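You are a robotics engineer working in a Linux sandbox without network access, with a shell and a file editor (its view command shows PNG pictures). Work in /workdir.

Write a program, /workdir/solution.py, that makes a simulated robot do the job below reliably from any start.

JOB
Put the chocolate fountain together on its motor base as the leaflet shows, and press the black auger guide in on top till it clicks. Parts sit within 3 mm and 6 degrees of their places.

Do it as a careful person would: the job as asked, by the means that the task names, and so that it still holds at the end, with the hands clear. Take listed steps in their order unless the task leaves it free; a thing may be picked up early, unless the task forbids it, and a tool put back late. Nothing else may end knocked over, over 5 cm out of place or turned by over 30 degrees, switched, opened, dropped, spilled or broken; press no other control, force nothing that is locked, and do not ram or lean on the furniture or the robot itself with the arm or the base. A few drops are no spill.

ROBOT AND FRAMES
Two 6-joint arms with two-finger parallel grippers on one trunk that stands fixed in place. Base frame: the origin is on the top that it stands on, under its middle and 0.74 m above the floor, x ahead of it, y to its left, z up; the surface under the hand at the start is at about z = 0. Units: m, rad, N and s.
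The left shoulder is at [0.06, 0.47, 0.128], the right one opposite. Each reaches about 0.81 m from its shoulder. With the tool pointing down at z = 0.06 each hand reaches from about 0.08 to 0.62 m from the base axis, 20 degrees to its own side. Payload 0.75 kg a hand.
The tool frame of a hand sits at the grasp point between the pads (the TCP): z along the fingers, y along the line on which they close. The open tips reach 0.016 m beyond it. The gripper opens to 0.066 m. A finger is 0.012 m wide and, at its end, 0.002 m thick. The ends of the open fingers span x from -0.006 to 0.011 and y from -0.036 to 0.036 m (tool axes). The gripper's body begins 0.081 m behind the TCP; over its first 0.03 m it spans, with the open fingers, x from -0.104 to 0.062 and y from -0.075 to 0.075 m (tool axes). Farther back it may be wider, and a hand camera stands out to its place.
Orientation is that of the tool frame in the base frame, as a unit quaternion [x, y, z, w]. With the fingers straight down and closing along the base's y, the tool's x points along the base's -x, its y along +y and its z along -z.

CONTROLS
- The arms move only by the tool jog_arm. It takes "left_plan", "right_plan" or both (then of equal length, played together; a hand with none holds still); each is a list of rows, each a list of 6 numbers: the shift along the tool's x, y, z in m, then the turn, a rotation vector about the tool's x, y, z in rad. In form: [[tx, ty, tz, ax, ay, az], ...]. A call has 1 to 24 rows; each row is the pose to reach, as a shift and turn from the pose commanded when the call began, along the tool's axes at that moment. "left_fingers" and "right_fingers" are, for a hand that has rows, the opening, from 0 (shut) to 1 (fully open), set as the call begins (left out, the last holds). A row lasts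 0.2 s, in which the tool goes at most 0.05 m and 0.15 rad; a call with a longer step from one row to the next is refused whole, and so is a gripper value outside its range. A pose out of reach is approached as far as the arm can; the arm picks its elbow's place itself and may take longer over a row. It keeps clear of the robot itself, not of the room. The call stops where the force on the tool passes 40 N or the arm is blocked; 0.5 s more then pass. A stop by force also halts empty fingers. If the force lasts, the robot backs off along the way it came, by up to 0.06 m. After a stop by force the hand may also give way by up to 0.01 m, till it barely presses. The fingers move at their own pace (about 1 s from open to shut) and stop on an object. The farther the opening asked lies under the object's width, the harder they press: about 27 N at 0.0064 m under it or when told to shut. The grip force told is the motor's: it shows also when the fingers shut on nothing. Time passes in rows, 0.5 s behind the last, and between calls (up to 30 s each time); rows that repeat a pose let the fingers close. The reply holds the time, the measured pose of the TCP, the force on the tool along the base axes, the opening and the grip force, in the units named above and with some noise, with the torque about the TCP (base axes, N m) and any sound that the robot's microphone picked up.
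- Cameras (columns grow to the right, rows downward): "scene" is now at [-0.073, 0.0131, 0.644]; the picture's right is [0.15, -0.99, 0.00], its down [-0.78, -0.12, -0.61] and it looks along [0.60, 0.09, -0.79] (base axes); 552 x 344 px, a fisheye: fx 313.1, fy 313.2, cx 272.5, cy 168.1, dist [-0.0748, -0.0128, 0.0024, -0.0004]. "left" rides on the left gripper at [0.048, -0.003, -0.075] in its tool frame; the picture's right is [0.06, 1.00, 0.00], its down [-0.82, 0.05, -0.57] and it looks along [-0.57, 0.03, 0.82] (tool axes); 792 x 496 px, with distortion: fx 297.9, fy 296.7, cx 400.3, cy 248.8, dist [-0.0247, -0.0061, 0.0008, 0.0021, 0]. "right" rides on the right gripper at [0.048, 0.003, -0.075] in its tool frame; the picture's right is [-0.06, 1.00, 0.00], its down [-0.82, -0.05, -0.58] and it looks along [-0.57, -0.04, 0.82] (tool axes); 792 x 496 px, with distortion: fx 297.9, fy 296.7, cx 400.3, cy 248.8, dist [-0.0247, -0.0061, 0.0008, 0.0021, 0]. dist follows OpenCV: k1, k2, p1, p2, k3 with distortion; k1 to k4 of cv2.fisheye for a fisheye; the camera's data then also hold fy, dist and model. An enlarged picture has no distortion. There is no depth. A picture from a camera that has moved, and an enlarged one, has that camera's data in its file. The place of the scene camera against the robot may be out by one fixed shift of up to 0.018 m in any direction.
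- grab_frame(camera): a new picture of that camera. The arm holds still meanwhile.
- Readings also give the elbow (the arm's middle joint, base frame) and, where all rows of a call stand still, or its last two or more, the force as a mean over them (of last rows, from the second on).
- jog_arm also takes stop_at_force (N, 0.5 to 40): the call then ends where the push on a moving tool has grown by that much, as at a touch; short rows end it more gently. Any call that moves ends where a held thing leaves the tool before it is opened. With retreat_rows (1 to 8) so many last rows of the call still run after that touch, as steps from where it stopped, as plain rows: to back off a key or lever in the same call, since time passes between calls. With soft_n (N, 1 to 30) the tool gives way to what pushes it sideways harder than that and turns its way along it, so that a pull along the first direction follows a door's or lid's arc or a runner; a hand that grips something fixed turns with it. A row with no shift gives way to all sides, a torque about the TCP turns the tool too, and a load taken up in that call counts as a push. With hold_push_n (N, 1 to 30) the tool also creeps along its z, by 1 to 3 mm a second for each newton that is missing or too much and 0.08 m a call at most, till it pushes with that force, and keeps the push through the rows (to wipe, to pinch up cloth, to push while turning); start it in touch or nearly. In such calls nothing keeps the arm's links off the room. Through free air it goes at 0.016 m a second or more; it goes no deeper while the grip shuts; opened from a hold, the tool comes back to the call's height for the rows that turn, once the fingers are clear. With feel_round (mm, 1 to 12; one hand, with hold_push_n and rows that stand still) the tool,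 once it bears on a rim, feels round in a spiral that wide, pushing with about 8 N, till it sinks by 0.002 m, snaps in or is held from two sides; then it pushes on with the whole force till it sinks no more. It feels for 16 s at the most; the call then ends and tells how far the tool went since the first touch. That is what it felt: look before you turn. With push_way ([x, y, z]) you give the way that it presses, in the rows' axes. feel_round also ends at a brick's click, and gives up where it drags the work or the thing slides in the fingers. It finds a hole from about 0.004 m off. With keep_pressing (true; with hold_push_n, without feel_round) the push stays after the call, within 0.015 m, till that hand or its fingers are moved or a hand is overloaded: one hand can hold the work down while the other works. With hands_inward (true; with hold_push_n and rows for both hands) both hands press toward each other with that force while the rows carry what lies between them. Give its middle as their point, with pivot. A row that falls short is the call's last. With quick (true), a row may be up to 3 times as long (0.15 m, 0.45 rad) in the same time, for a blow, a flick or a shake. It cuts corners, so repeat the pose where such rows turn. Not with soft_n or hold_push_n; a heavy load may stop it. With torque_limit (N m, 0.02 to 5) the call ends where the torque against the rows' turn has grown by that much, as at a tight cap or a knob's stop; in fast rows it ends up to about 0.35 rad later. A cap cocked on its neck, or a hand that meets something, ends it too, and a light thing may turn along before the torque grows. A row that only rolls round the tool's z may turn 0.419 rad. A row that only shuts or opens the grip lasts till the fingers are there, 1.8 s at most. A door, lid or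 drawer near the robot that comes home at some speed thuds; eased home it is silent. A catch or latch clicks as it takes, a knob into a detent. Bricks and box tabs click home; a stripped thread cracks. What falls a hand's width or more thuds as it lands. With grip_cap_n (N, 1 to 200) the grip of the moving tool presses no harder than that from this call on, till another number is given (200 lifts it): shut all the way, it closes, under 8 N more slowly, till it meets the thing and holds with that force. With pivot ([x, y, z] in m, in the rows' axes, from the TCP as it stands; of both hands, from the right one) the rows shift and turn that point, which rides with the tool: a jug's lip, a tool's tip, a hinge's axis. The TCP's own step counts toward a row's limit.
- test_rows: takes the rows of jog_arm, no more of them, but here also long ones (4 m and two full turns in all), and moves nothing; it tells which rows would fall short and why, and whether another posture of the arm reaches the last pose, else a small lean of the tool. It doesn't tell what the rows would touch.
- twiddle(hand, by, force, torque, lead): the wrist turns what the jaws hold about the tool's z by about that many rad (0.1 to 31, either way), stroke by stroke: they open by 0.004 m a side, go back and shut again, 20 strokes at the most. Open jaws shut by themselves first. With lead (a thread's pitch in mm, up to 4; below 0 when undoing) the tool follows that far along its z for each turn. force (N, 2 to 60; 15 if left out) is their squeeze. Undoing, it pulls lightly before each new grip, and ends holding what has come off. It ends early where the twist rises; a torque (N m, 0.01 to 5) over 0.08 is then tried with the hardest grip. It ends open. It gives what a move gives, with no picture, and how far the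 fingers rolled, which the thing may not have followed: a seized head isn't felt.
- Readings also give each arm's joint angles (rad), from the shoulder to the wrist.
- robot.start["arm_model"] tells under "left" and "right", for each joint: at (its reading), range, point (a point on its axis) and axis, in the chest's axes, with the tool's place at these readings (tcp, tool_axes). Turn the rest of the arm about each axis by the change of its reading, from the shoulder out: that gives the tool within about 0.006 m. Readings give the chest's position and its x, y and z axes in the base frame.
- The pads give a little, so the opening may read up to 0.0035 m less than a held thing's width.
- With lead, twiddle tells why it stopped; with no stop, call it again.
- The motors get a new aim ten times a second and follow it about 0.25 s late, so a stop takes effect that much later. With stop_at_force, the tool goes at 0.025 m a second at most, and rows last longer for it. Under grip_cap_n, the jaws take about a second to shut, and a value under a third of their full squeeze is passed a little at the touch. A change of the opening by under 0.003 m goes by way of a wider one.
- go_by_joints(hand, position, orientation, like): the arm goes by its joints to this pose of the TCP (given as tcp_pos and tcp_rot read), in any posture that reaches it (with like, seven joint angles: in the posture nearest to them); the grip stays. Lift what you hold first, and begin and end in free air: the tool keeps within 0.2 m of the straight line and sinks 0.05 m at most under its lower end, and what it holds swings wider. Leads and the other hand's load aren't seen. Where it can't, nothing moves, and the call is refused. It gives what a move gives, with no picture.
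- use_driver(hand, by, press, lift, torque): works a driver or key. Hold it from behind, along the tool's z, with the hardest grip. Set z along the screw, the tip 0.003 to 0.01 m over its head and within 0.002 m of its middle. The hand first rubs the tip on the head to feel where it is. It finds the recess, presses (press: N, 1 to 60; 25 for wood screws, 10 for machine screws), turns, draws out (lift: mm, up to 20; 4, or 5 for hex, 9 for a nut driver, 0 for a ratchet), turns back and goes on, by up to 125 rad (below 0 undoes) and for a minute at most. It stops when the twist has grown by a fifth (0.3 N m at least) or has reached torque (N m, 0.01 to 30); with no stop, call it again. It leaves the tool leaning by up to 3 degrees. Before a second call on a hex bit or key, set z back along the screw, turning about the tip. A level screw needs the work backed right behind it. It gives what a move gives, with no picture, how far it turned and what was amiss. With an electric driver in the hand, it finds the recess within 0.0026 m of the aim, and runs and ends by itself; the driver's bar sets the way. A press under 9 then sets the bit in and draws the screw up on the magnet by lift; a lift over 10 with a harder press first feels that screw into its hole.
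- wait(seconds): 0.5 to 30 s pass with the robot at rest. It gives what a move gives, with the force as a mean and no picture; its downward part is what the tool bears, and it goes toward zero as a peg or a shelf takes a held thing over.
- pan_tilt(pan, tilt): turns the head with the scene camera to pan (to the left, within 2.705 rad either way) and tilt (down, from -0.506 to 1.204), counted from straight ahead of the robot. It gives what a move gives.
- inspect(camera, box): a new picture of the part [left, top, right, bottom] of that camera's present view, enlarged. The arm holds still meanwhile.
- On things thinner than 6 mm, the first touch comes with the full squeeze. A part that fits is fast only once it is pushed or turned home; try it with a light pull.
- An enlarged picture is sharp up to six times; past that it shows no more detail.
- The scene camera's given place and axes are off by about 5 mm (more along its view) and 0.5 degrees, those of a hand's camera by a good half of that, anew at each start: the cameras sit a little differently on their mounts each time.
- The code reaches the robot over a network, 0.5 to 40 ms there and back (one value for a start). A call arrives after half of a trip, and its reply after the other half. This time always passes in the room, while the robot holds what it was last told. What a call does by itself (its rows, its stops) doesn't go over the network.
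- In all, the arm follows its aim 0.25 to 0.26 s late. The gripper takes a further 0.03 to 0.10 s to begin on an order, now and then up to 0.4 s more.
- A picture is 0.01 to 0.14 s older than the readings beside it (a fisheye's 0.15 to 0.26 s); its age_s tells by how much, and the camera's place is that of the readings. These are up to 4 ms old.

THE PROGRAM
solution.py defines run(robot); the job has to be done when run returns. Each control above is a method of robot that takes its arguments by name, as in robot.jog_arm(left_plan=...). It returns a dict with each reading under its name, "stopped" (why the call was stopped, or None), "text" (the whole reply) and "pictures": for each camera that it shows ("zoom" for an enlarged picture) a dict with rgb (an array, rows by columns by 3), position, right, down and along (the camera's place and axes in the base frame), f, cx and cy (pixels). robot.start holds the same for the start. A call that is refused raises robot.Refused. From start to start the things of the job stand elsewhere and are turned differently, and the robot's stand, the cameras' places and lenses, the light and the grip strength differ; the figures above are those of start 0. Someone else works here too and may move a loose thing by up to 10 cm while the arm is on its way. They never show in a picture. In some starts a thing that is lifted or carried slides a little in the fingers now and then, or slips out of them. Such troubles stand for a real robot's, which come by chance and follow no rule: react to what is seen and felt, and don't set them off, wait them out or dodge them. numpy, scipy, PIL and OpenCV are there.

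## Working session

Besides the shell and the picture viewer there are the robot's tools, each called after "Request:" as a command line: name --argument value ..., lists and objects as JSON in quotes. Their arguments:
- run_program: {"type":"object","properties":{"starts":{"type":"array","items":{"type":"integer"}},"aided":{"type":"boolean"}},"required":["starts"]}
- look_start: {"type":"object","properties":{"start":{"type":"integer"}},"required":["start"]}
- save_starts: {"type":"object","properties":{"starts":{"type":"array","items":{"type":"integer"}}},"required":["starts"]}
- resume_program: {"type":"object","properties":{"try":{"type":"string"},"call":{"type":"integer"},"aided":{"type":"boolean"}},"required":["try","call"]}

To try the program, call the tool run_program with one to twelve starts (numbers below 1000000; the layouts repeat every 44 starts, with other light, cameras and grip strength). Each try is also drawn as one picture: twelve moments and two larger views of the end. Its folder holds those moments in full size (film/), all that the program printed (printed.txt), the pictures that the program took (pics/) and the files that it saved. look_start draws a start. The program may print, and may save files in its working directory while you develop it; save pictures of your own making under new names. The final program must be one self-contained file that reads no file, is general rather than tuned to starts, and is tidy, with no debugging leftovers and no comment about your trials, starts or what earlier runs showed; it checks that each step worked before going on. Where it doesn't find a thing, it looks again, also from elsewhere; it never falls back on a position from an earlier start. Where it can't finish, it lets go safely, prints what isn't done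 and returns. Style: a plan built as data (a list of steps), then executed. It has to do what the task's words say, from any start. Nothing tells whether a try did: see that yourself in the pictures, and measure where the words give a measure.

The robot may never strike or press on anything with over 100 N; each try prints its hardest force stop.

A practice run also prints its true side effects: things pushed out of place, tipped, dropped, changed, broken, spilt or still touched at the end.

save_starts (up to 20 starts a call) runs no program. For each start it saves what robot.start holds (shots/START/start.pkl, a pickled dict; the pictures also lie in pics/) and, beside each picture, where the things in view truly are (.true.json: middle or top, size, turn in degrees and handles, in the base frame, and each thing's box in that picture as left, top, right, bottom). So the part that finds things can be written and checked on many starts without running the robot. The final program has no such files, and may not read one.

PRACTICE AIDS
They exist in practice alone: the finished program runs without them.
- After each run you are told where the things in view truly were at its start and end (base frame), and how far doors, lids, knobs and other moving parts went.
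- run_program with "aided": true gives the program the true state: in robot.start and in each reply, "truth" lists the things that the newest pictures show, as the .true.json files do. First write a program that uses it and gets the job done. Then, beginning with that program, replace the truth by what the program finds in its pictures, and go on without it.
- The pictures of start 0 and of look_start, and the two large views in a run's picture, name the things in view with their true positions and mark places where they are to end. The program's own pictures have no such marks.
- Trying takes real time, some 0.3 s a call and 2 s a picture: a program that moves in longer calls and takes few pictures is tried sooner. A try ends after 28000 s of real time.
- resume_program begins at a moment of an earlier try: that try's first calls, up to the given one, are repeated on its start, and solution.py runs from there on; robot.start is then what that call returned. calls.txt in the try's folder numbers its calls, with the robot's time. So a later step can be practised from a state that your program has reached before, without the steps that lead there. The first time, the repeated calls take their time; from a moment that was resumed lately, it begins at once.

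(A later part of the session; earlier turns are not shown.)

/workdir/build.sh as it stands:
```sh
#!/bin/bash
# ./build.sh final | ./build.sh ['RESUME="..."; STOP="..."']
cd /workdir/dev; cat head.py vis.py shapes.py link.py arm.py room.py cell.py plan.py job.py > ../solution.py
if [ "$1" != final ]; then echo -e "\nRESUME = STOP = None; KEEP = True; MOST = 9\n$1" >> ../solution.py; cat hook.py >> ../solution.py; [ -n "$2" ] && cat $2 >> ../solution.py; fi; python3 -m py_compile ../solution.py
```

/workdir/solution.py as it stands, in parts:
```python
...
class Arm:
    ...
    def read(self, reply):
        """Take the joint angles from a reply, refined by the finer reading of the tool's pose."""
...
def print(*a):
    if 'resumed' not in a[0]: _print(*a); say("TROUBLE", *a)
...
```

```bash
cd /workdir; awk '{c=substr($1,2)+0} c>=118 && c<=172' runs/046_start60/dbg.txt | grep -v "aim_at\|confirm" | cut -c1-190 | head -50; echo; awk '{c=substr($1,2)+0} c>=335 && c<=362' runs/046_start59/dbg.txt | grep -v "aim_at" | cut -c1-230; grep -h -A1 "look_before_grip auger score" runs/046_start*/dbg.txt | grep "0.000 gap" | cut -d' ' -f4- | tr '\n' ';'
```

```text
c119 #68 train_on_tower Stack score 0.65 n701 moved [0.3 -1.1 -0.7 4.0 -0.2]
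c120 #69 train_on_tower Stack score 0.62 n840 moved [-0.0 1.2 -0.4 1.1 0.4]
c120 move auger 0.58 left [-0.20 -0.77 2.40 -0.64 1.20 1.19] [-1.03 0.12 1.41 0.12 0.92 -0.18] [0 0 60] lean 40
c121   left travel miss [1.5 0.3 -0.9 1.8 6.8] F [3.7 1.0 1.7] gap [66.0]
c124   gauge 3 [1.7 2.0 5.4 6.0 3.4 1.0] q [-0.19 -0.78 2.40 -0.66 1.18 1.20] lead [-1.8 -3.9 -12.6 -4.1 -1.6 -3.9]
c126 #70 look_before_grip auger score 0.74 n206 moved [-8.4 -3.8 -2.4 -1.2 24.0]
c127   fingers left 0.036 gap [36.0]
c128   left bring miss [-0.3 2.0 -3.7 8.1 10.6] F [0.7 0.0 3.3] gap [36.0]
c130 #71 look_before_grip auger score 0.74 n301 moved [-0.1 -0.1 0.6 1.4 0.1]
c131   left approach miss [0.4 -0.1 -0.2 2.1 -2.4] F [0.6 1.7 2.0] gap [36.0]
c133 #72 look_before_grip auger score 0.74 n389 moved [-0.1 -0.1 -0.1 -0.6 -0.2]
c134 MOVED auger [0.234, 0.311, 0.083] [0.236, 0.306, 0.084] tilt 5
c134   fingers left 0.000 gap [0.0]
c134 TROUBLE Trouble: the fingers missed the auger.
c134 ===== again state_134 real 382s cpu 17s {'left': '[1 3 2 8 19 22]', 'right': '[-3 4 3 -11 -22 -3]'}
c136 MOVED auger [0.236, 0.306, 0.084] [0.234, 0.312, 0.083] tilt 0
c136   left rise miss [0.2 -2.3 2.9 -9.2 -6.1] F [0.3 -0.1 -4.1] gap [0.0]
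c137   left travel miss [-0.9 1.9 -1.5 4.0 0.4] F [-4.2 -0.8 -3.8] gap [0.0]
c138   fingers left 0.066 gap [66.0]
c139 #73 follow_tower Stack score 0.63 n820 moved [0.1 0.0 0.1 2.9 0.3]
c148 #87 follow_tower Stack score 0.63 n820 moved [-0.1 0.0 0.1 3.2 0.7]
c150 #88 train_on_tower Stack score 0.65 n701 moved [0.2 -1.5 -0.4 2.1 -0.2]
c151 #89 train_on_tower Stack score 0.62 n841 moved [0.0 1.4 -0.5 1.2 0.0]
c151 move auger 0.57 left [-0.21 -0.77 2.39 -0.64 1.20 1.19] [-0.97 0.12 1.41 -0.08 0.92 0.13] [0 0 60] lean 40
c152   left travel miss [-0.7 -3.0 0.7 -8.1 4.8] F [3.1 0.6 2.7] gap [66.0]
c155   gauge 3 [1.5 1.8 7.9 3.3 1.6 2.0] q [-0.20 -0.78 2.40 -0.64 1.17 1.17] lead [-3.3 -4.7 -9.9 -4.6 -2.8 -0.6]
c157 #90 look_before_grip auger score 0.74 n211 moved [-2.0 -2.6 -0.1 2.0 0.3]
c158   fingers left 0.036 gap [36.0]
c159   left bring miss [-0.5 0.6 0.3 3.8 -0.2] F [2.9 -0.1 2.7] gap [36.0]
c161 #91 look_before_grip auger score 0.73 n325 moved [-0.1 -0.5 0.2 -0.4 0.7]
c162   left approach miss [-0.0 -0.1 -2.0 2.3 1.2] F [0.1 0.7 2.8] gap [36.0]
c164 #92 look_before_grip auger score 0.74 n382 moved [0.1 0.2 -0.1 -0.1 -0.3]
c165   left land miss [0.4 -0.6 0.3 4.2 1.5] F [-0.2 0.5 2.7] gap [36.0]
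c167 #93 look_before_grip auger score 0.73 n394 moved [-0.0 -0.2 0.2 0.4 -0.4]
c168   fingers left 0.000 gap [8.1]
c169   left pick miss [-1.4 0.7 -0.6 -7.8 1.1] F [0.8 1.6 -4.3] gap [8.1]
c171 #94 check_grip auger score 0.70 n358 moved [0.6 -0.9 0.6 -10.6 -3.1]
c171   pads at [-0.1 -0.7 133.2] up 1.000
c172   left travel miss [1.1 -2.5 4.1 -15.7 -12.9] F [-4.3 6.6 -3.3] gap [8.1]

c338 #130 sight medium tier score 0.64 n690 moved [0.6 -0.1 0.0 -5.2 -2.4] sd [0.4 0.6 0.4] SEAT [0.6 -0.2 54.9 -0.0 -0.9] ERR [-0.4 -0.2 0.3] tilt 0 A [-1.1 -0.2 2.1] [-0.2 -0.5 0.1] [1.1 0.5 -0.3]
c340   press (7, 3.6)  F [0.9 -0.1 -0.5] gap [51.3] z 174.6
c344 #132 sight medium tier score 0.79 n532 moved [1.0 -0.8 0.4 -4.9 -1.0] sd [0.4 0.5 0.3] SEAT [-0.4 -0.3 4.3 3.1 -5.5] ERR [-0.5 -0.3 -0.3] tilt 0 A [-0.9 0.1 1.8] [-0.3 0.0 0.5] [0.7 -0.7 0.4]
c345   right bring miss [-0.4 -0.1 0.9 3.5 0.8] F [-5.7 -10.6 -3.2] gap [51.3]
c349 #134 sight medium tier score 0.77 n562 moved [-0.3 0.2 -0.1 8.0 -0.4] sd [0.4 0.5 0.3] SEAT [0.3 0.2 8.3 4.1 -2.6] ERR [-0.7 -0.9 -0.3] tilt 0 A [-1.0 -0.1 1.6] [-0.3 -0.0 0.4] [-0.1 0.3 -0.5]
c350 MOVED fountain column [0.301, 0.109, 0.14] [0.303, 0.113, 0.141] tilt 3
c351   press (7, 3.6)  F [-1.7 -2.0 -0.9] gap [51.3] z 171.7
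c355 #136 sight medium tier score 0.85 n512 moved [-3.0 -5.8 -1.2 -54.7 20.5] sd [0.4 0.5 0.3] SEAT [0.1 -0.2 -0.0 -18.7 6.2] ERR [-0.8 -0.9 -0.6] tilt 3 A [-1.3 -3.0 -3.0] [-2.4 -0.8 1.2] [-2.6 -3.6 -1.6]
c356 MOVED fountain column [0.303, 0.113, 0.141] [0.301, 0.109, 0.14] tilt 0
c356 MOVED medium tier [0.304, 0.114, 0.151] [0.302, 0.109, 0.15] tilt 0
c356   fingers right 0.066 gap [66.1]
c357   right rise miss [-1.4 0.2 -1.9 -2.7 1.8] F [-4.3 -11.6 -5.2] gap [66.1]
c358   right travel miss [2.6 -0.9 -2.6 8.6 15.1] F [4.9 1.6 2.5] gap [66.1]
c361 #137 see_on_tower medium tier score 0.67 n523 moved [0.4 -0.0 0.3 17.0 -10.3] SEAT [0.5 -0.3 0.2 -1.8 -4.1] ERR [-0.6 -0.2 -0.4] tilt 0 A [-1.2 0.0 1.6] [-0.5 -0.2 0.4]
c361 ===== small tier state_361 real 1006s cpu 38s {'left': '[-4 -1 -1 34 20 -18]', 'right': '[0 5 8 -41 8 -6]'}
c362 #138 follow_tower Stack score 0.64 n594 moved [0.6 -0.3 -0.1 4.2 -0.3]
fingers left 0.000 gap [8.5];fingers left 0.000 gap [4.5];fingers left 0.000 gap [8.4];fingers left 0.000 gap [8.6];fingers left 0.000 gap [8.2];fingers left 0.000 gap [8.3];fingers left 0.000 gap [4.6];fingers left 0.000 gap [4.2];fingers left 0.000 gap [8.1];fingers left 0.000 gap [8.3];fingers left 0.000 gap [4.6];fingers left 0.000 gap [8.3];
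```

```bash
cd /workdir; ./build.sh final; wc -l solution.py; awk 'length>120 {print FILENAME": "FNR}' solution.py; python3 -m pyflakes solution.py 2>&1 | head; python3 - <<'EOF'
import re,ast
s=open('/workdir/solution.py').read(); t=ast.parse(s)
names=[n.name for n in ast.walk(t) if isinstance(n,(ast.FunctionDef,ast.ClassDef))]+[x.id for n in t.body if isinstance(n,ast.Assign) for x in ast.walk(n.targets[0]) if isinstance(x,ast.Name)]
print('unused:',[n for n in names if len(re.findall(r'\b'+n+r'\b',s))<2])
print('blank runs:',[s[:m.start()].count('\n') for m in re.finditer(r'\n{4,}',s)])
print(re.findall(r'open\(|print\(.*',s))
EOF
grep -n "^ *#" solution.py
```

```text
1829 solution.py
python3.13: No module named pyflakes
unused: []
blank runs: []
['print(f"Trouble: {trouble}.")', 'print(f"Not done: {\', \'.join(step.part for step in steps)}.")', 'print("Done: all parts sit in their places, and the auger guide has clicked.")']
19:# ---------------------------------------------------------------- the plan
24:# host, seat: the part from which this one's place is reckoned, and its height above that.
25:# entry: how far above its seat it is lined up before it goes on.
26:# grip, top: the height at which it is held, and that at which this hold ends.
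27:# lean, most_lean: how far the hand should and may lean with it.
28:# click: whether it is pressed in till it clicks. pinch: whether it is held by its rim instead, to be turned over.
42:# ---------------------------------------------------------------- geometry
136:# ---------------------------------------------------------------- shapes
298:# ---------------------------------------------------------------- pictures
413:# score: the share of the outline that lies on edges, from 0 to 1. spread: the pose's covariance. count: points used.
506:# ---------------------------------------------------------------- the parts
554:# ---------------------------------------------------------------- arms
867:# ---------------------------------------------------------------- keeping clear
981:# ---------------------------------------------------------------- looking
983:# How far a fitted pose may lie from where it was sought, in shift and in turn.
1248:# ---------------------------------------------------------------- choosing moves
1250:# grip: the part's frame in the tool's frame. way: the shifts above the part by way of which it is reached and lifted.
1251:# start, end: the joint angles above the part and above the place where it goes.
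1409:# ---------------------------------------------------------------- the job
1431:    # -- moving about
1470:    # -- finding parts
1524:    # -- taking a part
1628:    # -- putting a part on
1703:    # -- the steps
```

Request:
run_program --starts '[64,65,66,67,68,69,70,71,72,73,88,89]'

```text
start 64: the program ran to its end; ended at 609 s after 559 calls; force stops 0; side effects: none; picture: runs/047_start64/film.png
truly, at the start (base frame, m): fountain motor base middle [0.251, -0.026, 0.046], turned -111.0 degrees; fountain basin middle [0.402, 0.249, 0.021], turned -89.0 degrees; auger middle [0.2, 0.288, 0.083], turned -109.0 degrees; fountain column middle [0.237, 0.141, 0.074], turned -105.0 degrees; large tier middle [0.406, -0.278, 0.017], turned 2.0 degrees; medium tier middle [0.443, -0.107, 0.017], turned -92.0 degrees; small tier middle [0.069, -0.186, 0.017], turned -16.0 degrees; crown middle [0.281, -0.356, 0.011], turned -103.0 degrees; auger guide middle [0.381, 0.063, 0.017], turned 71.0 degrees; auger stand middle [0.2, 0.288, 0.015], turned -109.0 degrees; leaflet middle [0.619, 0.01, 0.133], turned -90.0 degrees; purple tea tin middle [0.345, -0.44, 0.03], turned -65.0 degrees; green tea tin middle [0.435, -0.44, 0.03], turned -92.0 degrees; red tea tin middle [0.345, -0.525, 0.03], turned -74.0 degrees
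truly, at the end (base frame, m): fountain motor base middle [0.251, -0.026, 0.046], turned -111.0 degrees; fountain basin middle [0.251, -0.026, 0.083], turned -137.0 degrees; auger middle [0.251, -0.026, 0.145], turned -33.0 degrees; fountain column middle [0.251, -0.026, 0.14], turned -102.0 degrees; large tier middle [0.251, -0.025, 0.124], turned 33.0 degrees; medium tier middle [0.251, -0.025, 0.15], turned -123.0 degrees; small tier middle [0.251, -0.025, 0.176], turned 16.0 degrees; crown middle [0.251, -0.026, 0.211], turned -86.0 degrees; auger guide middle [0.251, -0.026, 0.223], turned 88.0 degrees; purple tea tin middle [0.345, -0.44, 0.03], turned -65.0 degrees; auger stand middle [0.2, 0.288, 0.015], turned -109.0 degrees; green tea tin middle [0.435, -0.44, 0.03], turned -92.0 degrees; red tea tin middle [0.345, -0.525, 0.03], turned -74.0 degrees; tea scoop middle [0.245, -0.53, 0.009], turned -90.0 degrees; yellow tea tin middle [0.435, -0.525, 0.03], turned -101.0 degrees; blue tea tin middle [0.345, -0.61, 0.03], turned -83.0 degrees
Trouble: the medium tier isn't where it was.
Done: all parts sit in their places, and the auger guide has clicked.

start 65: the program ran to its end; ended at 558 s after 521 calls; force stops 0; side effects: none; picture: runs/047_start65/film.png
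truly, at the start (base frame, m): fountain motor base middle [0.26, 0.076, 0.046], turned -87.0 degrees; fountain basin middle [0.339, 0.322, 0.021], turned -90.0 degrees; auger middle [0.158, 0.252, 0.083], turned -66.0 degrees; fountain column middle [0.104, 0.044, 0.074], turned 88.0 degrees; large tier middle [0.433, -0.262, 0.017], turned -8.0 degrees; medium tier middle [0.342, -0.084, 0.017], turned -102.0 degrees; small tier middle [0.278, -0.29, 0.017], turned 172.0 degrees; crown middle [-0.008, -0.124, 0.011], turned 8.0 degrees; auger guide middle [0.231, -0.074, 0.017], turned 165.0 degrees; leaflet middle [0.569, 0.06, 0.133], turned -90.0 degrees; purple tea tin middle [0.295, -0.39, 0.03], turned -65.0 degrees; green tea tin middle [0.385, -0.39, 0.03], turned -92.0 degrees; auger stand middle [0.158, 0.252, 0.015], turned -66.0 degrees; red tea tin middle [0.295, -0.475, 0.03], turned -74.0 degrees; yellow tea tin middle [0.385, -0.475, 0.03], turned -101.0 degrees; tea scoop middle [0.195, -0.48, 0.009], turned -90.0 degrees
truly, at the end (base frame, m): fountain motor base middle [0.26, 0.077, 0.046], turned -87.0 degrees; fountain basin middle [0.261, 0.077, 0.083], turned -134.0 degrees; fountain column middle [0.261, 0.077, 0.14], turned 100.0 degrees; large tier middle [0.262, 0.077, 0.124], turned 34.0 degrees; medium tier middle [0.261, 0.077, 0.15], turned -74.0 degrees; small tier middle [0.262, 0.077, 0.176], turned -67.0 degrees; crown middle [0.261, 0.077, 0.211], turned 68.0 degrees; auger guide middle [0.261, 0.077, 0.223], turned -180.0 degrees; purple tea tin middle [0.295, -0.39, 0.03], turned -65.0 degrees; green tea tin middle [0.385, -0.39, 0.03], turned -92.0 degrees; red tea tin middle [0.295, -0.475, 0.03], turned -74.0 degrees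; yellow tea tin middle [0.385, -0.475, 0.03], turned -101.0 degrees; auger stand middle [0.156, 0.252, 0.015], turned -66.0 degrees; tea scoop middle [0.195, -0.48, 0.009], turned -90.0 degrees; blue tea tin middle [0.295, -0.56, 0.03], turned -83.0 degrees; black tea tin middle [0.385, -0.56, 0.03], turned -110.0 degrees
Trouble: the large tier isn't where it was.
Done: all parts sit in their places, and the auger guide has clicked.

start 66: the program ran to its end; ended at 619 s after 536 calls; force stops 0; side effects: none; picture: runs/047_start66/film.png
truly, at the start (base frame, m): fountain motor base middle [0.339, 0.133, 0.046], turned -90.0 degrees; fountain basin middle [0.344, 0.466, 0.021], turned 4.0 degrees; auger middle [0.157, 0.381, 0.083], turned -71.0 degrees; fountain column middle [0.174, 0.238, 0.074], turned -163.0 degrees; large tier middle [0.37, -0.196, 0.017], turned -76.0 degrees; medium tier middle [0.371, -0.032, 0.017], turned -87.0 degrees; small tier middle [0.079, -0.137, 0.017], turned 24.0 degrees; crown middle [0.098, 0.048, 0.011], turned 82.0 degrees; auger guide middle [0.219, 0.06, 0.017], turned 148.0 degrees; black tea tin middle [0.385, -0.51, 0.03], turned -110.0 degrees; yellow tea tin middle [0.385, -0.425, 0.03], turned -101.0 degrees; blue tea tin middle [0.295, -0.51, 0.03], turned -83.0 degrees; red tea tin middle [0.295, -0.425, 0.03], turned -74.0 degrees; green tea tin middle [0.385, -0.34, 0.03], turned -92.0 degrees; purple tea tin middle [0.295, -0.34, 0.03], turned -65.0 degrees; tea scoop middle [0.195, -0.43, 0.009], turned -90.0 degrees
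truly, at the end (base frame, m): fountain motor base middle [0.339, 0.133, 0.046], turned -90.0 degrees; fountain basin middle [0.339, 0.134, 0.083], turned -38.0 degrees; fountain column middle [0.339, 0.135, 0.14], turned -59.0 degrees; large tier middle [0.339, 0.135, 0.124], turned -74.0 degrees; medium tier middle [0.34, 0.135, 0.15], turned -121.0 degrees; small tier middle [0.34, 0.135, 0.176], turned 68.0 degrees; crown middle [0.34, 0.135, 0.211], turned 81.0 degrees; auger guide middle [0.339, 0.135, 0.223], turned 86.0 degrees; purple tea tin middle [0.295, -0.34, 0.03], turned -65.0 degrees; green tea tin middle [0.385, -0.34, 0.03], turned -92.0 degrees; red tea tin middle [0.295, -0.425, 0.03], turned -74.0 degrees; yellow tea tin middle [0.385, -0.425, 0.03], turned -101.0 degrees; auger stand middle [0.157, 0.382, 0.015], turned -71.0 degrees; blue tea tin middle [0.295, -0.51, 0.03], turned -83.0 degrees; tea scoop middle [0.195, -0.43, 0.009], turned -90.0 degrees; black tea tin middle [0.385, -0.51, 0.03], turned -110.0 degrees
Done: all parts sit in their places, and the auger guide has clicked.

start 67: the program ran to its end; ended at 545 s after 521 calls; force stops 0; side effects: none; picture: runs/047_start67/film.png
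truly, at the start (base frame, m): fountain motor base middle [0.232, 0.085, 0.046], turned -99.0 degrees; fountain basin middle [0.339, 0.32, 0.021], turned -92.0 degrees; auger middle [0.152, 0.316, 0.083], turned -70.0 degrees; fountain column middle [0.378, 0.111, 0.074], turned 103.0 degrees; large tier middle [0.301, -0.231, 0.017], turned -91.0 degrees; medium tier middle [0.391, -0.08, 0.017], turned -91.0 degrees; small tier middle [0.124, -0.256, 0.017], turned 175.0 degrees; crown middle [0.095, -0.072, 0.011], turned 103.0 degrees; auger guide middle [0.205, -0.069, 0.017], turned 47.0 degrees; leaflet middle [0.569, 0.06, 0.133], turned -90.0 degrees; purple tea tin middle [0.295, -0.39, 0.03], turned -65.0 degrees; auger stand middle [0.152, 0.316, 0.015], turned -70.0 degrees; green tea tin middle [0.385, -0.39, 0.03], turned -92.0 degrees; red tea tin middle [0.295, -0.475, 0.03], turned -74.0 degrees; yellow tea tin middle [0.385, -0.475, 0.03], turned -101.0 degrees; tea scoop middle [0.195, -0.48, 0.009], turned -90.0 degrees
truly, at the end (base frame, m): fountain motor base middle [0.232, 0.085, 0.046], turned -99.0 degrees; fountain basin middle [0.232, 0.085, 0.083], turned -120.0 degrees; auger middle [0.232, 0.085, 0.145], turned -77.0 degrees; fountain column middle [0.233, 0.086, 0.14], turned 59.0 degrees; large tier middle [0.233, 0.086, 0.124], turned -34.0 degrees; medium tier middle [0.233, 0.085, 0.15], turned -94.0 degrees; small tier middle [0.233, 0.085, 0.176], turned 173.0 degrees; crown middle [0.234, 0.085, 0.211], turned 148.0 degrees; auger guide middle [0.233, 0.086, 0.223], turned 47.0 degrees; purple tea tin middle [0.295, -0.39, 0.03], turned -65.0 degrees; green tea tin middle [0.385, -0.39, 0.03], turned -92.0 degrees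; red tea tin middle [0.295, -0.475, 0.03], turned -74.0 degrees; auger stand middle [0.151, 0.317, 0.015], turned -70.0 degrees; yellow tea tin middle [0.385, -0.475, 0.03], turned -101.0 degrees; tea scoop middle [0.195, -0.48, 0.009], turned -90.0 degrees; blue tea tin middle [0.295, -0.56, 0.03], turned -83.0 degrees
Trouble: the right arm didn't get there: stopped in row 8 (right hand): the held thing left the tool; the commanded pose is now the measured one.
Done: all parts sit in their places, and the auger guide has clicked.

start 68: the program ran to its end; ended at 187 s after 130 calls; force stops 2, the hardest at 53 N; side effects: none; picture: runs/047_start68/film.png
truly, at the start (base frame, m): fountain motor base middle [0.332, 0.119, 0.046], turned 14.0 degrees; fountain basin middle [0.418, 0.409, 0.021], turned -86.0 degrees; auger middle [0.181, 0.342, 0.083], turned -105.0 degrees; fountain column middle [0.089, 0.154, 0.074], turned 100.0 degrees; large tier middle [0.471, -0.26, 0.017], turned -97.0 degrees; medium tier middle [0.42, -0.049, 0.017], turned -85.0 degrees; small tier middle [0.258, -0.232, 0.017], turned -92.0 degrees; crown middle [0.161, 0.025, 0.011], turned 30.0 degrees; auger guide middle [0.304, -0.024, 0.017], turned 71.0 degrees; purple tea tin middle [0.345, -0.39, 0.03], turned -65.0 degrees; leaflet middle [0.616, 0.061, 0.133], turned -90.0 degrees; green tea tin middle [0.435, -0.39, 0.03], turned -92.0 degrees; auger stand middle [0.181, 0.342, 0.015], turned -105.0 degrees; red tea tin middle [0.345, -0.475, 0.03], turned -74.0 degrees; yellow tea tin middle [0.435, -0.475, 0.03], turned -101.0 degrees; tea scoop middle [0.245, -0.48, 0.009], turned -90.0 degrees
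truly, at the end (base frame, m): fountain motor base middle [0.332, 0.119, 0.046], turned 14.0 degrees; fountain basin middle [0.454, 0.407, 0.021], turned -90.0 degrees; auger middle [0.181, 0.342, 0.083], turned -105.0 degrees; fountain column middle [0.089, 0.154, 0.074], turned 100.0 degrees; large tier middle [0.471, -0.26, 0.017], turned -97.0 degrees; medium tier middle [0.42, -0.049, 0.017], turned -85.0 degrees; small tier middle [0.258, -0.232, 0.017], turned -92.0 degrees; crown middle [0.161, 0.025, 0.011], turned 30.0 degrees; auger guide middle [0.304, -0.024, 0.017], turned 71.0 degrees; purple tea tin middle [0.345, -0.39, 0.03], turned -65.0 degrees; green tea tin middle [0.435, -0.39, 0.03], turned -92.0 degrees; auger stand middle [0.181, 0.342, 0.015], turned -105.0 degrees; red tea tin middle [0.345, -0.475, 0.03], turned -74.0 degrees; yellow tea tin middle [0.435, -0.475, 0.03], turned -101.0 degrees; tea scoop middle [0.245, -0.48, 0.009], turned -90.0 degrees; blue tea tin middle [0.345, -0.56, 0.03], turned -83.0 degrees
Trouble: the left arm didn't get there: stopped in row 7 (left hand): the force on the tool passed its limit at 40 N (the readings are from after the stop); the commanded pose is now the measured one.
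Trouble: the left arm didn't get there: stopped in row 23 (left hand): the force on the tool passed its limit at 53 N (the readings are from after the stop); the commanded pose is now the measured one.
Trouble: there is no clear way for the left arm.
Trouble: there is no clear way for the left arm.
Trouble: there is no clear way for the left arm.
Trouble: there is no clear way for the left arm.
Trouble: there is no clear way for the left arm.
Trouble: there is no clear way for the left arm.
Trouble: there is no clear way for the left arm.
Not done: basin, auger, column, large tier, medium tier, small tier, crown, auger guide.

start 69: the program ran to its end; ended at 551 s after 490 calls; force stops 0; side effects: none; picture: runs/047_start69/film.png
truly, at the start (base frame, m): fountain motor base middle [0.238, 0.17, 0.046], turned -174.0 degrees; fountain basin middle [0.385, 0.44, 0.021], turned -176.0 degrees; auger middle [0.216, 0.389, 0.083], turned -94.0 degrees; fountain column middle [0.1, 0.267, 0.074], turned -77.0 degrees; large tier middle [0.434, -0.195, 0.017], turned 89.0 degrees; medium tier middle [0.379, -0.029, 0.017], turned -93.0 degrees; small tier middle [0.212, -0.15, 0.017], turned -56.0 degrees; crown middle [0.433, 0.108, 0.011], turned -119.0 degrees; auger guide middle [0.357, 0.081, 0.017], turned -167.0 degrees; auger stand middle [0.216, 0.389, 0.015], turned -94.0 degrees; purple tea tin middle [0.345, -0.34, 0.03], turned -65.0 degrees; leaflet middle [0.619, 0.11, 0.133], turned -90.0 degrees; green tea tin middle [0.435, -0.34, 0.03], turned -92.0 degrees; red tea tin middle [0.345, -0.425, 0.03], turned -74.0 degrees
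truly, at the end (base frame, m): fountain motor base middle [0.238, 0.17, 0.046], turned -174.0 degrees; fountain basin middle [0.238, 0.17, 0.083], turned 122.0 degrees; auger middle [0.238, 0.17, 0.145], turned -124.0 degrees; fountain column middle [0.239, 0.17, 0.14], turned 44.0 degrees; large tier middle [0.238, 0.17, 0.124], turned -136.0 degrees; medium tier middle [0.239, 0.169, 0.15], turned -138.0 degrees; small tier middle [0.239, 0.17, 0.176], turned -85.0 degrees; crown middle [0.239, 0.169, 0.211], turned -150.0 degrees; auger guide middle [0.239, 0.17, 0.223], turned 178.0 degrees; auger stand middle [0.216, 0.388, 0.015], turned -94.0 degrees; purple tea tin middle [0.345, -0.34, 0.03], turned -65.0 degrees; red tea tin middle [0.345, -0.425, 0.03], turned -74.0 degrees; green tea tin middle [0.435, -0.34, 0.03], turned -92.0 degrees; tea scoop middle [0.245, -0.43, 0.009], turned -90.0 degrees; yellow tea tin middle [0.435, -0.425, 0.03], turned -101.0 degrees; blue tea tin middle [0.345, -0.51, 0.03], turned -83.0 degrees
Done: all parts sit in their places, and the auger guide has clicked.

start 70: the program ran to its end; ended at 554 s after 485 calls; force stops 0; side effects: none; picture: runs/047_start70/film.png
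truly, at the start (base frame, m): fountain motor base middle [0.21, 0.037, 0.046], turned 60.0 degrees; fountain basin middle [0.392, 0.376, 0.021], turned -86.0 degrees; auger middle [0.186, 0.362, 0.083], turned -90.0 degrees; fountain column middle [0.261, 0.198, 0.074], turned 58.0 degrees; large tier middle [0.41, -0.161, 0.017], turned -89.0 degrees; medium tier middle [0.446, -0.013, 0.017], turned -89.0 degrees; small tier middle [0.237, -0.27, 0.017], turned 3.0 degrees; crown middle [0.415, 0.204, 0.011], turned -82.0 degrees; auger guide middle [0.382, 0.097, 0.017], turned -20.0 degrees; purple tea tin middle [0.345, -0.34, 0.03], turned -65.0 degrees; green tea tin middle [0.435, -0.34, 0.03], turned -92.0 degrees; leaflet middle [0.619, 0.11, 0.133], turned -90.0 degrees; auger stand middle [0.186, 0.362, 0.015], turned -90.0 degrees; red tea tin middle [0.345, -0.425, 0.03], turned -74.0 degrees; yellow tea tin middle [0.435, -0.425, 0.03], turned -101.0 degrees; tea scoop middle [0.245, -0.43, 0.009], turned -90.0 degrees
truly, at the end (base frame, m): fountain motor base middle [0.21, 0.037, 0.046], turned 60.0 degrees; fountain basin middle [0.209, 0.036, 0.083], turned -135.0 degrees; auger middle [0.21, 0.037, 0.145], turned -102.0 degrees; fountain column middle [0.209, 0.036, 0.14], turned 78.0 degrees; large tier middle [0.209, 0.036, 0.124], turned -67.0 degrees; medium tier middle [0.21, 0.036, 0.15], turned -129.0 degrees; small tier middle [0.209, 0.036, 0.176], turned -22.0 degrees; crown middle [0.209, 0.036, 0.211], turned -136.0 degrees; auger guide middle [0.209, 0.036, 0.223], turned -29.0 degrees; purple tea tin middle [0.345, -0.34, 0.03], turned -65.0 degrees; red tea tin middle [0.345, -0.425, 0.03], turned -74.0 degrees; auger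 stand middle [0.186, 0.364, 0.015], turned -90.0 degrees; green tea tin middle [0.435, -0.34, 0.03], turned -92.0 degrees; tea scoop middle [0.245, -0.43, 0.009], turned -90.0 degrees; yellow tea tin middle [0.435, -0.425, 0.03], turned -101.0 degrees; blue tea tin middle [0.345, -0.51, 0.03], turned -83.0 degrees
Done: all parts sit in their places, and the auger guide has clicked.

start 71: the program ran to its end; ended at 649 s after 552 calls; force stops 0; side effects: none; picture: runs/047_start71/film.png
truly, at the start (base frame, m): fountain motor base middle [0.273, 0.037, 0.046], turned -86.0 degrees; fountain basin middle [0.348, 0.245, 0.021], turned -85.0 degrees; auger middle [0.053, 0.238, 0.083], turned -116.0 degrees; fountain column middle [0.125, -0.051, 0.074], turned -131.0 degrees; large tier middle [0.278, -0.302, 0.017], turned -87.0 degrees; medium tier middle [0.368, -0.143, 0.017], turned -94.0 degrees; small tier middle [0.099, -0.271, 0.017], turned -167.0 degrees; crown middle [0.243, -0.16, 0.011], turned 70.0 degrees; auger guide middle [0.15, 0.075, 0.017], turned -100.0 degrees; leaflet middle [0.569, 0.01, 0.133], turned -90.0 degrees; purple tea tin middle [0.295, -0.44, 0.03], turned -65.0 degrees; green tea tin middle [0.385, -0.44, 0.03], turned -92.0 degrees; auger stand middle [0.053, 0.238, 0.015], turned -116.0 degrees; red tea tin middle [0.295, -0.525, 0.03], turned -74.0 degrees; yellow tea tin middle [0.385, -0.525, 0.03], turned -101.0 degrees
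truly, at the end (base frame, m): fountain motor base middle [0.273, 0.038, 0.046], turned -86.0 degrees; fountain basin middle [0.272, 0.038, 0.083], turned -118.0 degrees; fountain column middle [0.272, 0.039, 0.14], turned -117.0 degrees; large tier middle [0.272, 0.039, 0.124], turned -87.0 degrees; medium tier middle [0.273, 0.039, 0.15], turned -81.0 degrees; small tier middle [0.273, 0.04, 0.176], turned 87.0 degrees; crown middle [0.273, 0.039, 0.211], turned 102.0 degrees; auger guide middle [0.272, 0.039, 0.223], turned -144.0 degrees; purple tea tin middle [0.295, -0.44, 0.03], turned -65.0 degrees; green tea tin middle [0.385, -0.44, 0.03], turned -92.0 degrees; red tea tin middle [0.295, -0.525, 0.03], turned -74.0 degrees; yellow tea tin middle [0.385, -0.525, 0.03], turned -101.0 degrees; tea scoop middle [0.195, -0.53, 0.009], turned -90.0 degrees; blue tea tin middle [0.295, -0.61, 0.03], turned -83.0 degrees; auger stand middle [0.053, 0.238, 0.015], turned -116.0 degrees; black tea tin middle [0.385, -0.61, 0.03], turned -110.0 degrees
Done: all parts sit in their places, and the auger guide has clicked.

start 72: the program ran to its end; ended at 577 s after 533 calls; force stops 0; side effects: none; picture: runs/047_start72/film.png
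truly, at the start (base frame, m): fountain motor base middle [0.289, 0.038, 0.046], turned -93.0 degrees; fountain basin middle [0.384, 0.236, 0.021], turned -91.0 degrees; auger middle [0.2, 0.234, 0.083], turned -92.0 degrees; fountain column middle [0.083, 0.102, 0.074], turned 117.0 degrees; large tier middle [0.433, -0.302, 0.017], turned -8.0 degrees; medium tier middle [0.44, -0.122, 0.017], turned -83.0 degrees; small tier middle [0.229, -0.355, 0.017], turned 111.0 degrees; crown middle [0.119, -0.161, 0.011], turned 130.0 degrees; auger guide middle [0.45, 0.011, 0.017], turned 172.0 degrees; auger stand middle [0.2, 0.234, 0.015], turned -92.0 degrees; purple tea tin middle [0.345, -0.44, 0.03], turned -65.0 degrees; green tea tin middle [0.435, -0.44, 0.03], turned -92.0 degrees; leaflet middle [0.619, 0.01, 0.133], turned -90.0 degrees; red tea tin middle [0.345, -0.525, 0.03], turned -74.0 degrees; yellow tea tin middle [0.435, -0.525, 0.03], turned -101.0 degrees; tea scoop middle [0.245, -0.53, 0.009], turned -90.0 degrees
truly, at the end (base frame, m): fountain motor base middle [0.289, 0.038, 0.046], turned -93.0 degrees; fountain basin middle [0.29, 0.038, 0.083], turned -120.0 degrees; auger middle [0.29, 0.038, 0.145], turned -96.0 degrees; fountain column middle [0.291, 0.038, 0.14], turned 104.0 degrees; large tier middle [0.291, 0.039, 0.124], turned 36.0 degrees; medium tier middle [0.291, 0.039, 0.15], turned -52.0 degrees; small tier middle [0.291, 0.039, 0.176], turned 129.0 degrees; crown middle [0.291, 0.039, 0.211], turned 143.0 degrees; auger guide middle [0.291, 0.038, 0.223], turned 158.0 degrees; purple tea tin middle [0.345, -0.44, 0.03], turned -65.0 degrees; green tea tin middle [0.435, -0.44, 0.03], turned -92.0 degrees; red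 tea tin middle [0.345, -0.525, 0.03], turned -74.0 degrees; auger stand middle [0.2, 0.234, 0.015], turned -92.0 degrees; yellow tea tin middle [0.435, -0.525, 0.03], turned -101.0 degrees; tea scoop middle [0.245, -0.53, 0.009], turned -90.0 degrees; blue tea tin middle [0.345, -0.61, 0.03], turned -83.0 degrees
Done: all parts sit in their places, and the auger guide has clicked.

start 73: the program ran to its end; ended at 698 s after 605 calls; force stops 0; side effects: none; picture: runs/047_start73/film.png
truly, at the start (base frame, m): fountain motor base middle [0.339, 0.041, 0.046], turned -99.0 degrees; fountain basin middle [0.387, 0.255, 0.021], turned -90.0 degrees; auger middle [0.092, 0.22, 0.083], turned -110.0 degrees; fountain column middle [0.193, -0.026, 0.074], turned -177.0 degrees; large tier middle [0.428, -0.275, 0.017], turned -91.0 degrees; medium tier middle [0.44, -0.115, 0.017], turned -90.0 degrees; small tier middle [0.287, -0.335, 0.017], turned 85.0 degrees; crown middle [0.111, -0.065, 0.011], turned 11.0 degrees; auger guide middle [0.28, -0.088, 0.017], turned -82.0 degrees; leaflet middle [0.619, 0.01, 0.133], turned -90.0 degrees; purple tea tin middle [0.345, -0.44, 0.03], turned -65.0 degrees; green tea tin middle [0.435, -0.44, 0.03], turned -92.0 degrees; auger stand middle [0.092, 0.22, 0.015], turned -110.0 degrees; red tea tin middle [0.345, -0.525, 0.03], turned -74.0 degrees; yellow tea tin middle [0.435, -0.525, 0.03], turned -101.0 degrees; tea scoop middle [0.245, -0.53, 0.009], turned -90.0 degrees
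truly, at the end (base frame, m): fountain motor base middle [0.339, 0.041, 0.046], turned -99.0 degrees; fountain basin middle [0.34, 0.041, 0.083], turned -120.0 degrees; fountain column middle [0.341, 0.041, 0.14], turned -160.0 degrees; large tier middle [0.341, 0.041, 0.124], turned -64.0 degrees; medium tier middle [0.341, 0.041, 0.15], turned -55.0 degrees; small tier middle [0.341, 0.041, 0.176], turned -137.0 degrees; crown middle [0.341, 0.041, 0.211], turned -34.0 degrees; auger guide middle [0.341, 0.041, 0.223], turned -66.0 degrees; purple tea tin middle [0.345, -0.44, 0.03], turned -65.0 degrees; green tea tin middle [0.435, -0.44, 0.03], turned -92.0 degrees; red tea tin middle [0.345, -0.525, 0.03], turned -74.0 degrees; yellow tea tin middle [0.435, -0.525, 0.03], turned -101.0 degrees; tea scoop middle [0.245, -0.53, 0.009], turned -90.0 degrees; auger stand middle [0.093, 0.219, 0.015], turned -110.0 degrees; blue tea tin middle [0.345, -0.61, 0.03], turned -83.0 degrees; black tea tin middle [0.435, -0.61, 0.03], turned -110.0 degrees
Trouble: the fingers missed the auger.
Trouble: the right arm didn't get there: stopped in row 8 (right hand): the held thing left the tool; the commanded pose is now the measured one.
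Trouble: the left arm didn't get there: stopped in row 9 (left hand): the held thing left the tool; the commanded pose is now the measured one.
Done: all parts sit in their places, and the auger guide has clicked.

start 88: the program ran to its end; ended at 608 s after 544 calls; force stops 0; side effects: none; picture: runs/047_start88/film.png
truly, at the start (base frame, m): fountain motor base middle [0.295, 0.152, 0.046], turned -89.0 degrees; fountain basin middle [0.399, 0.389, 0.021], turned -87.0 degrees; auger middle [0.159, 0.272, 0.083], turned -104.0 degrees; fountain column middle [0.138, 0.089, 0.074], turned -140.0 degrees; large tier middle [0.413, -0.191, 0.017], turned 14.0 degrees; medium tier middle [0.431, -0.009, 0.017], turned -101.0 degrees; small tier middle [0.166, -0.171, 0.017], turned 79.0 degrees; crown middle [0.225, -0.042, 0.011], turned -163.0 degrees; auger guide middle [0.412, 0.186, 0.017], turned -71.0 degrees; auger stand middle [0.159, 0.272, 0.015], turned -104.0 degrees; purple tea tin middle [0.345, -0.34, 0.03], turned -65.0 degrees; green tea tin middle [0.435, -0.34, 0.03], turned -92.0 degrees; leaflet middle [0.619, 0.11, 0.133], turned -90.0 degrees; red tea tin middle [0.345, -0.425, 0.03], turned -74.0 degrees; yellow tea tin middle [0.435, -0.425, 0.03], turned -101.0 degrees; tea scoop middle [0.245, -0.43, 0.009], turned -90.0 degrees
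truly, at the end (base frame, m): fountain motor base middle [0.295, 0.151, 0.046], turned -89.0 degrees; fountain basin middle [0.295, 0.151, 0.083], turned -132.0 degrees; auger middle [0.295, 0.151, 0.145], turned -97.0 degrees; fountain column middle [0.295, 0.151, 0.14], turned -119.0 degrees; large tier middle [0.295, 0.152, 0.124], turned 133.0 degrees; medium tier middle [0.296, 0.152, 0.15], turned -81.0 degrees; small tier middle [0.296, 0.152, 0.176], turned 100.0 degrees; crown middle [0.295, 0.151, 0.211], turned -162.0 degrees; auger guide middle [0.295, 0.151, 0.223], turned 40.0 degrees; purple tea tin middle [0.345, -0.34, 0.03], turned -65.0 degrees; red tea tin middle [0.345, -0.425, 0.03], turned -74.0 degrees; green tea tin middle [0.435, -0.34, 0.03], turned -92.0 degrees; auger stand middle [0.164, 0.269, 0.015], turned -104.0 degrees; tea scoop middle [0.245, -0.43, 0.009], turned -90.0 degrees; yellow tea tin middle [0.435, -0.425, 0.03], turned -101.0 degrees; blue tea tin middle [0.345, -0.51, 0.03], turned -83.0 degrees
Trouble: the right arm didn't get there: stopped in row 8 (right hand): the held thing left the tool; the commanded pose is now the measured one.
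Done: all parts sit in their places, and the auger guide has clicked.

start 89: the program ran to its end; ended at 542 s after 499 calls; force stops 0; side effects: none; picture: runs/047_start89/film.png
truly, at the start (base frame, m): fountain motor base middle [0.249, 0.136, 0.046], turned -98.0 degrees; fountain basin middle [0.296, 0.355, 0.021], turned -92.0 degrees; auger middle [-0.007, 0.261, 0.083], turned -110.0 degrees; fountain column middle [0.063, 0.103, 0.074], turned 116.0 degrees; large tier middle [0.293, -0.177, 0.017], turned -101.0 degrees; medium tier middle [0.34, -0.015, 0.017], turned -90.0 degrees; small tier middle [0.137, -0.195, 0.017], turned 5.0 degrees; crown middle [0.111, -0.023, 0.011], turned 39.0 degrees; auger guide middle [0.139, 0.299, 0.017], turned -133.0 degrees; black tea tin middle [0.335, -0.51, 0.03], turned -110.0 degrees; yellow tea tin middle [0.335, -0.425, 0.03], turned -101.0 degrees; green tea tin middle [0.335, -0.34, 0.03], turned -92.0 degrees; blue tea tin middle [0.245, -0.51, 0.03], turned -83.0 degrees; red tea tin middle [0.245, -0.425, 0.03], turned -74.0 degrees; purple tea tin middle [0.245, -0.34, 0.03], turned -65.0 degrees; leaflet middle [0.519, -0.68, 0.133], turned -90.0 degrees
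truly, at the end (base frame, m): fountain motor base middle [0.249, 0.136, 0.046], turned -98.0 degrees; fountain basin middle [0.249, 0.136, 0.083], turned -122.0 degrees; fountain column middle [0.248, 0.135, 0.14], turned 147.0 degrees; large tier middle [0.249, 0.134, 0.124], turned -123.0 degrees; medium tier middle [0.248, 0.135, 0.15], turned -65.0 degrees; small tier middle [0.248, 0.135, 0.176], turned -1.0 degrees; crown middle [0.249, 0.135, 0.211], turned 49.0 degrees; auger guide middle [0.248, 0.135, 0.223], turned -140.0 degrees; green tea tin middle [0.335, -0.34, 0.03], turned -92.0 degrees; purple tea tin middle [0.245, -0.34, 0.03], turned -65.0 degrees; yellow tea tin middle [0.335, -0.425, 0.03], turned -101.0 degrees; red tea tin middle [0.245, -0.425, 0.03], turned -74.0 degrees; black tea tin middle [0.335, -0.51, 0.03], turned -110.0 degrees; blue tea tin middle [0.245, -0.51, 0.03], turned -83.0 degrees; tea scoop middle [0.145, -0.43, 0.009], turned -90.0 degrees; leaflet middle [0.517, 0.1, 0.133], turned -90.0 degrees
Done: all parts sit in their places, and the auger guide has clicked.
```

```bash
cd /workdir; cp solution.py dev/old8/solution_047.py; sed -n 26,62p runs/047_start68/calls.txt | cut -c1-200; ls runs/047_start68 runs/047_start68/pics | head -70 | tr '\n' ' '
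```

```text
26 19.9 s jog_arm
27 19.9 s inspect
28 21.2 s wait
29 21.2 s inspect
30 21.7 s inspect
31 26.0 s jog_arm
32 26.7 s go_by_joints
33 28.2 s jog_arm
34 29.7 s jog_arm
35 30.7 s wait
36 30.7 s inspect
37 32.5 s jog_arm
38 33.5 s wait
39 33.5 s inspect
40 36.3 s jog_arm
41 37.3 s wait
42 37.3 s inspect
43 38.6 s jog_arm
44 41.1 s jog_arm
45 42.1 s wait
46 42.1 s inspect
47 45.7 s jog_arm
48 46.4 s go_by_joints
49 47.9 s jog_arm
50 49.4 s jog_arm
51 50.4 s wait
52 50.4 s inspect
53 50.6 s inspect
54 56.9 s jog_arm
55 58.4 s jog_arm
56 59.1 s go_by_joints
57 60.6 s jog_arm
58 62.1 s jog_arm
59 63.7 s jog_arm
60 65.2 s jog_arm
61 66.2 s wait
62 66.2 s inspect
runs/047_start68: calls.txt film film.png pics printed.txt solution.py  runs/047_start68/pics: 000_left.json 000_left.png 000_right.json 000_right.png 000_scene.json 000_scene.png 008_zoom.json 008_zoom.png 009_zoom.json 009_zoom.png 010_zoom.json 010_zoom.png 011_zoom.json 011_zoom.png 012_zoom.json 012_zoom.png 013_zoom.json 013_zoom.png 014_zoom.json 014_zoom.png 015_zoom.json 015_zoom.png 016_zoom.json 016_zoom.png 017_zoom.json 017_zoom.png 018_zoom.json 018_zoom.png 019_zoom.json 019_zoom.png 020_zoom.json 020_zoom.png 021_zoom.json 021_zoom.png 022_zoom.json 022_zoom.png 023_zoom.json 023_zoom.png 024_zoom.json 024_zoom.png 025_zoom.json 025_zoom.png 027_zoom.json 027_zoom.png 030_zoom.json 030_zoom.png 032_zoom.json 032_zoom.png 033_zoom.json 033_zoom.png 041_zoom.json 041_zoom.png 045_zoom.json 045_zoom.png 048_zoom.json 048_zoom.png 053_zoom.json 053_zoom.png 060_zoom.json 060_zoom.png 061_zoom.json 
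```

View /workdir/runs/047_start68/film.png

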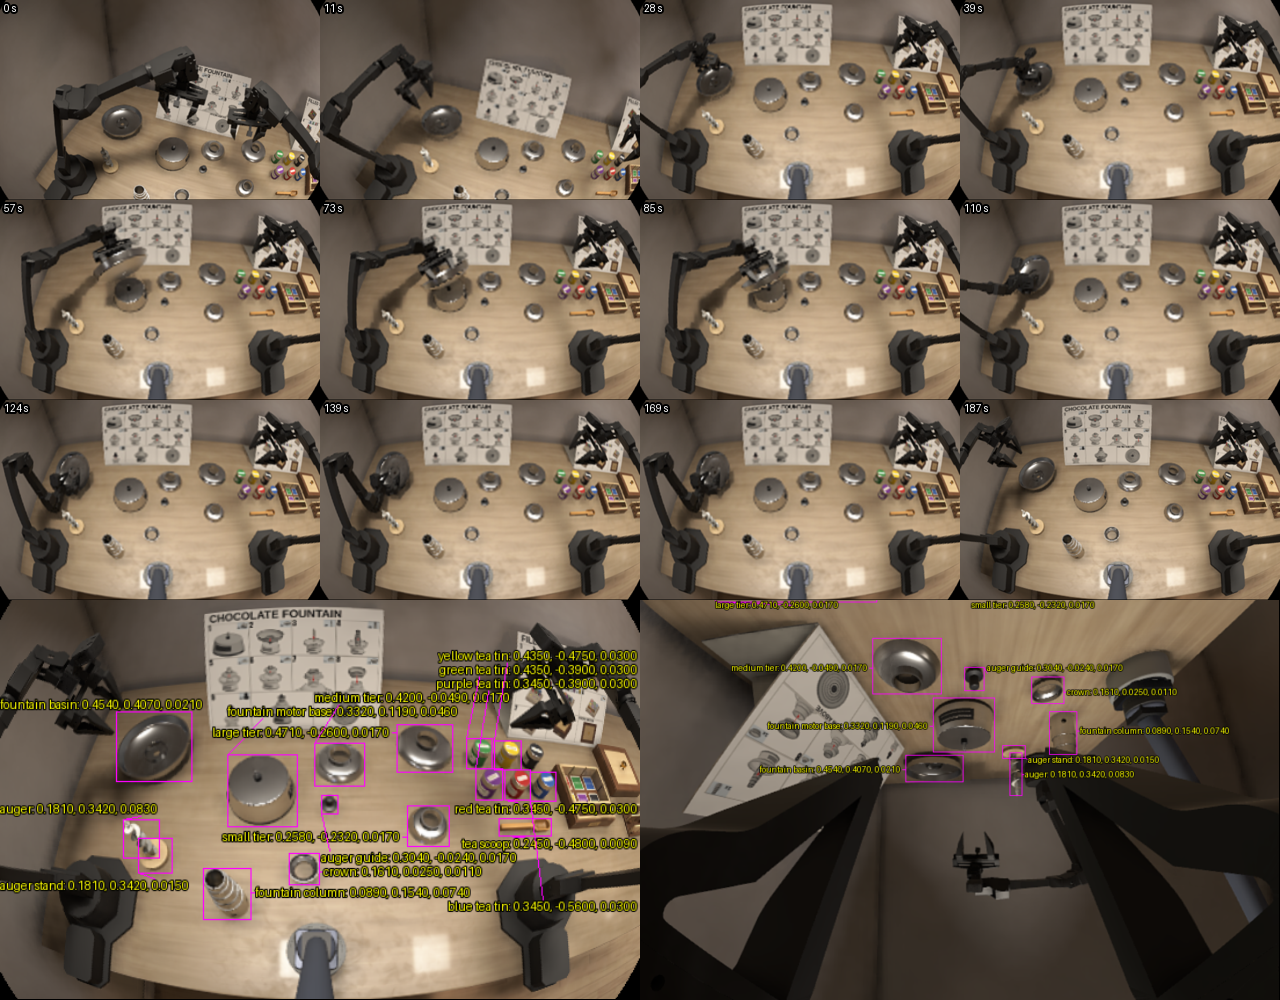

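```bash
cd /workdir; ./build.sh 'MOST=2; STOP={68:"auger",73:"column"}[int(re.search(r"start(\d+)", __import__("os").getcwd())[1])]'
```

```text
(no output)
```

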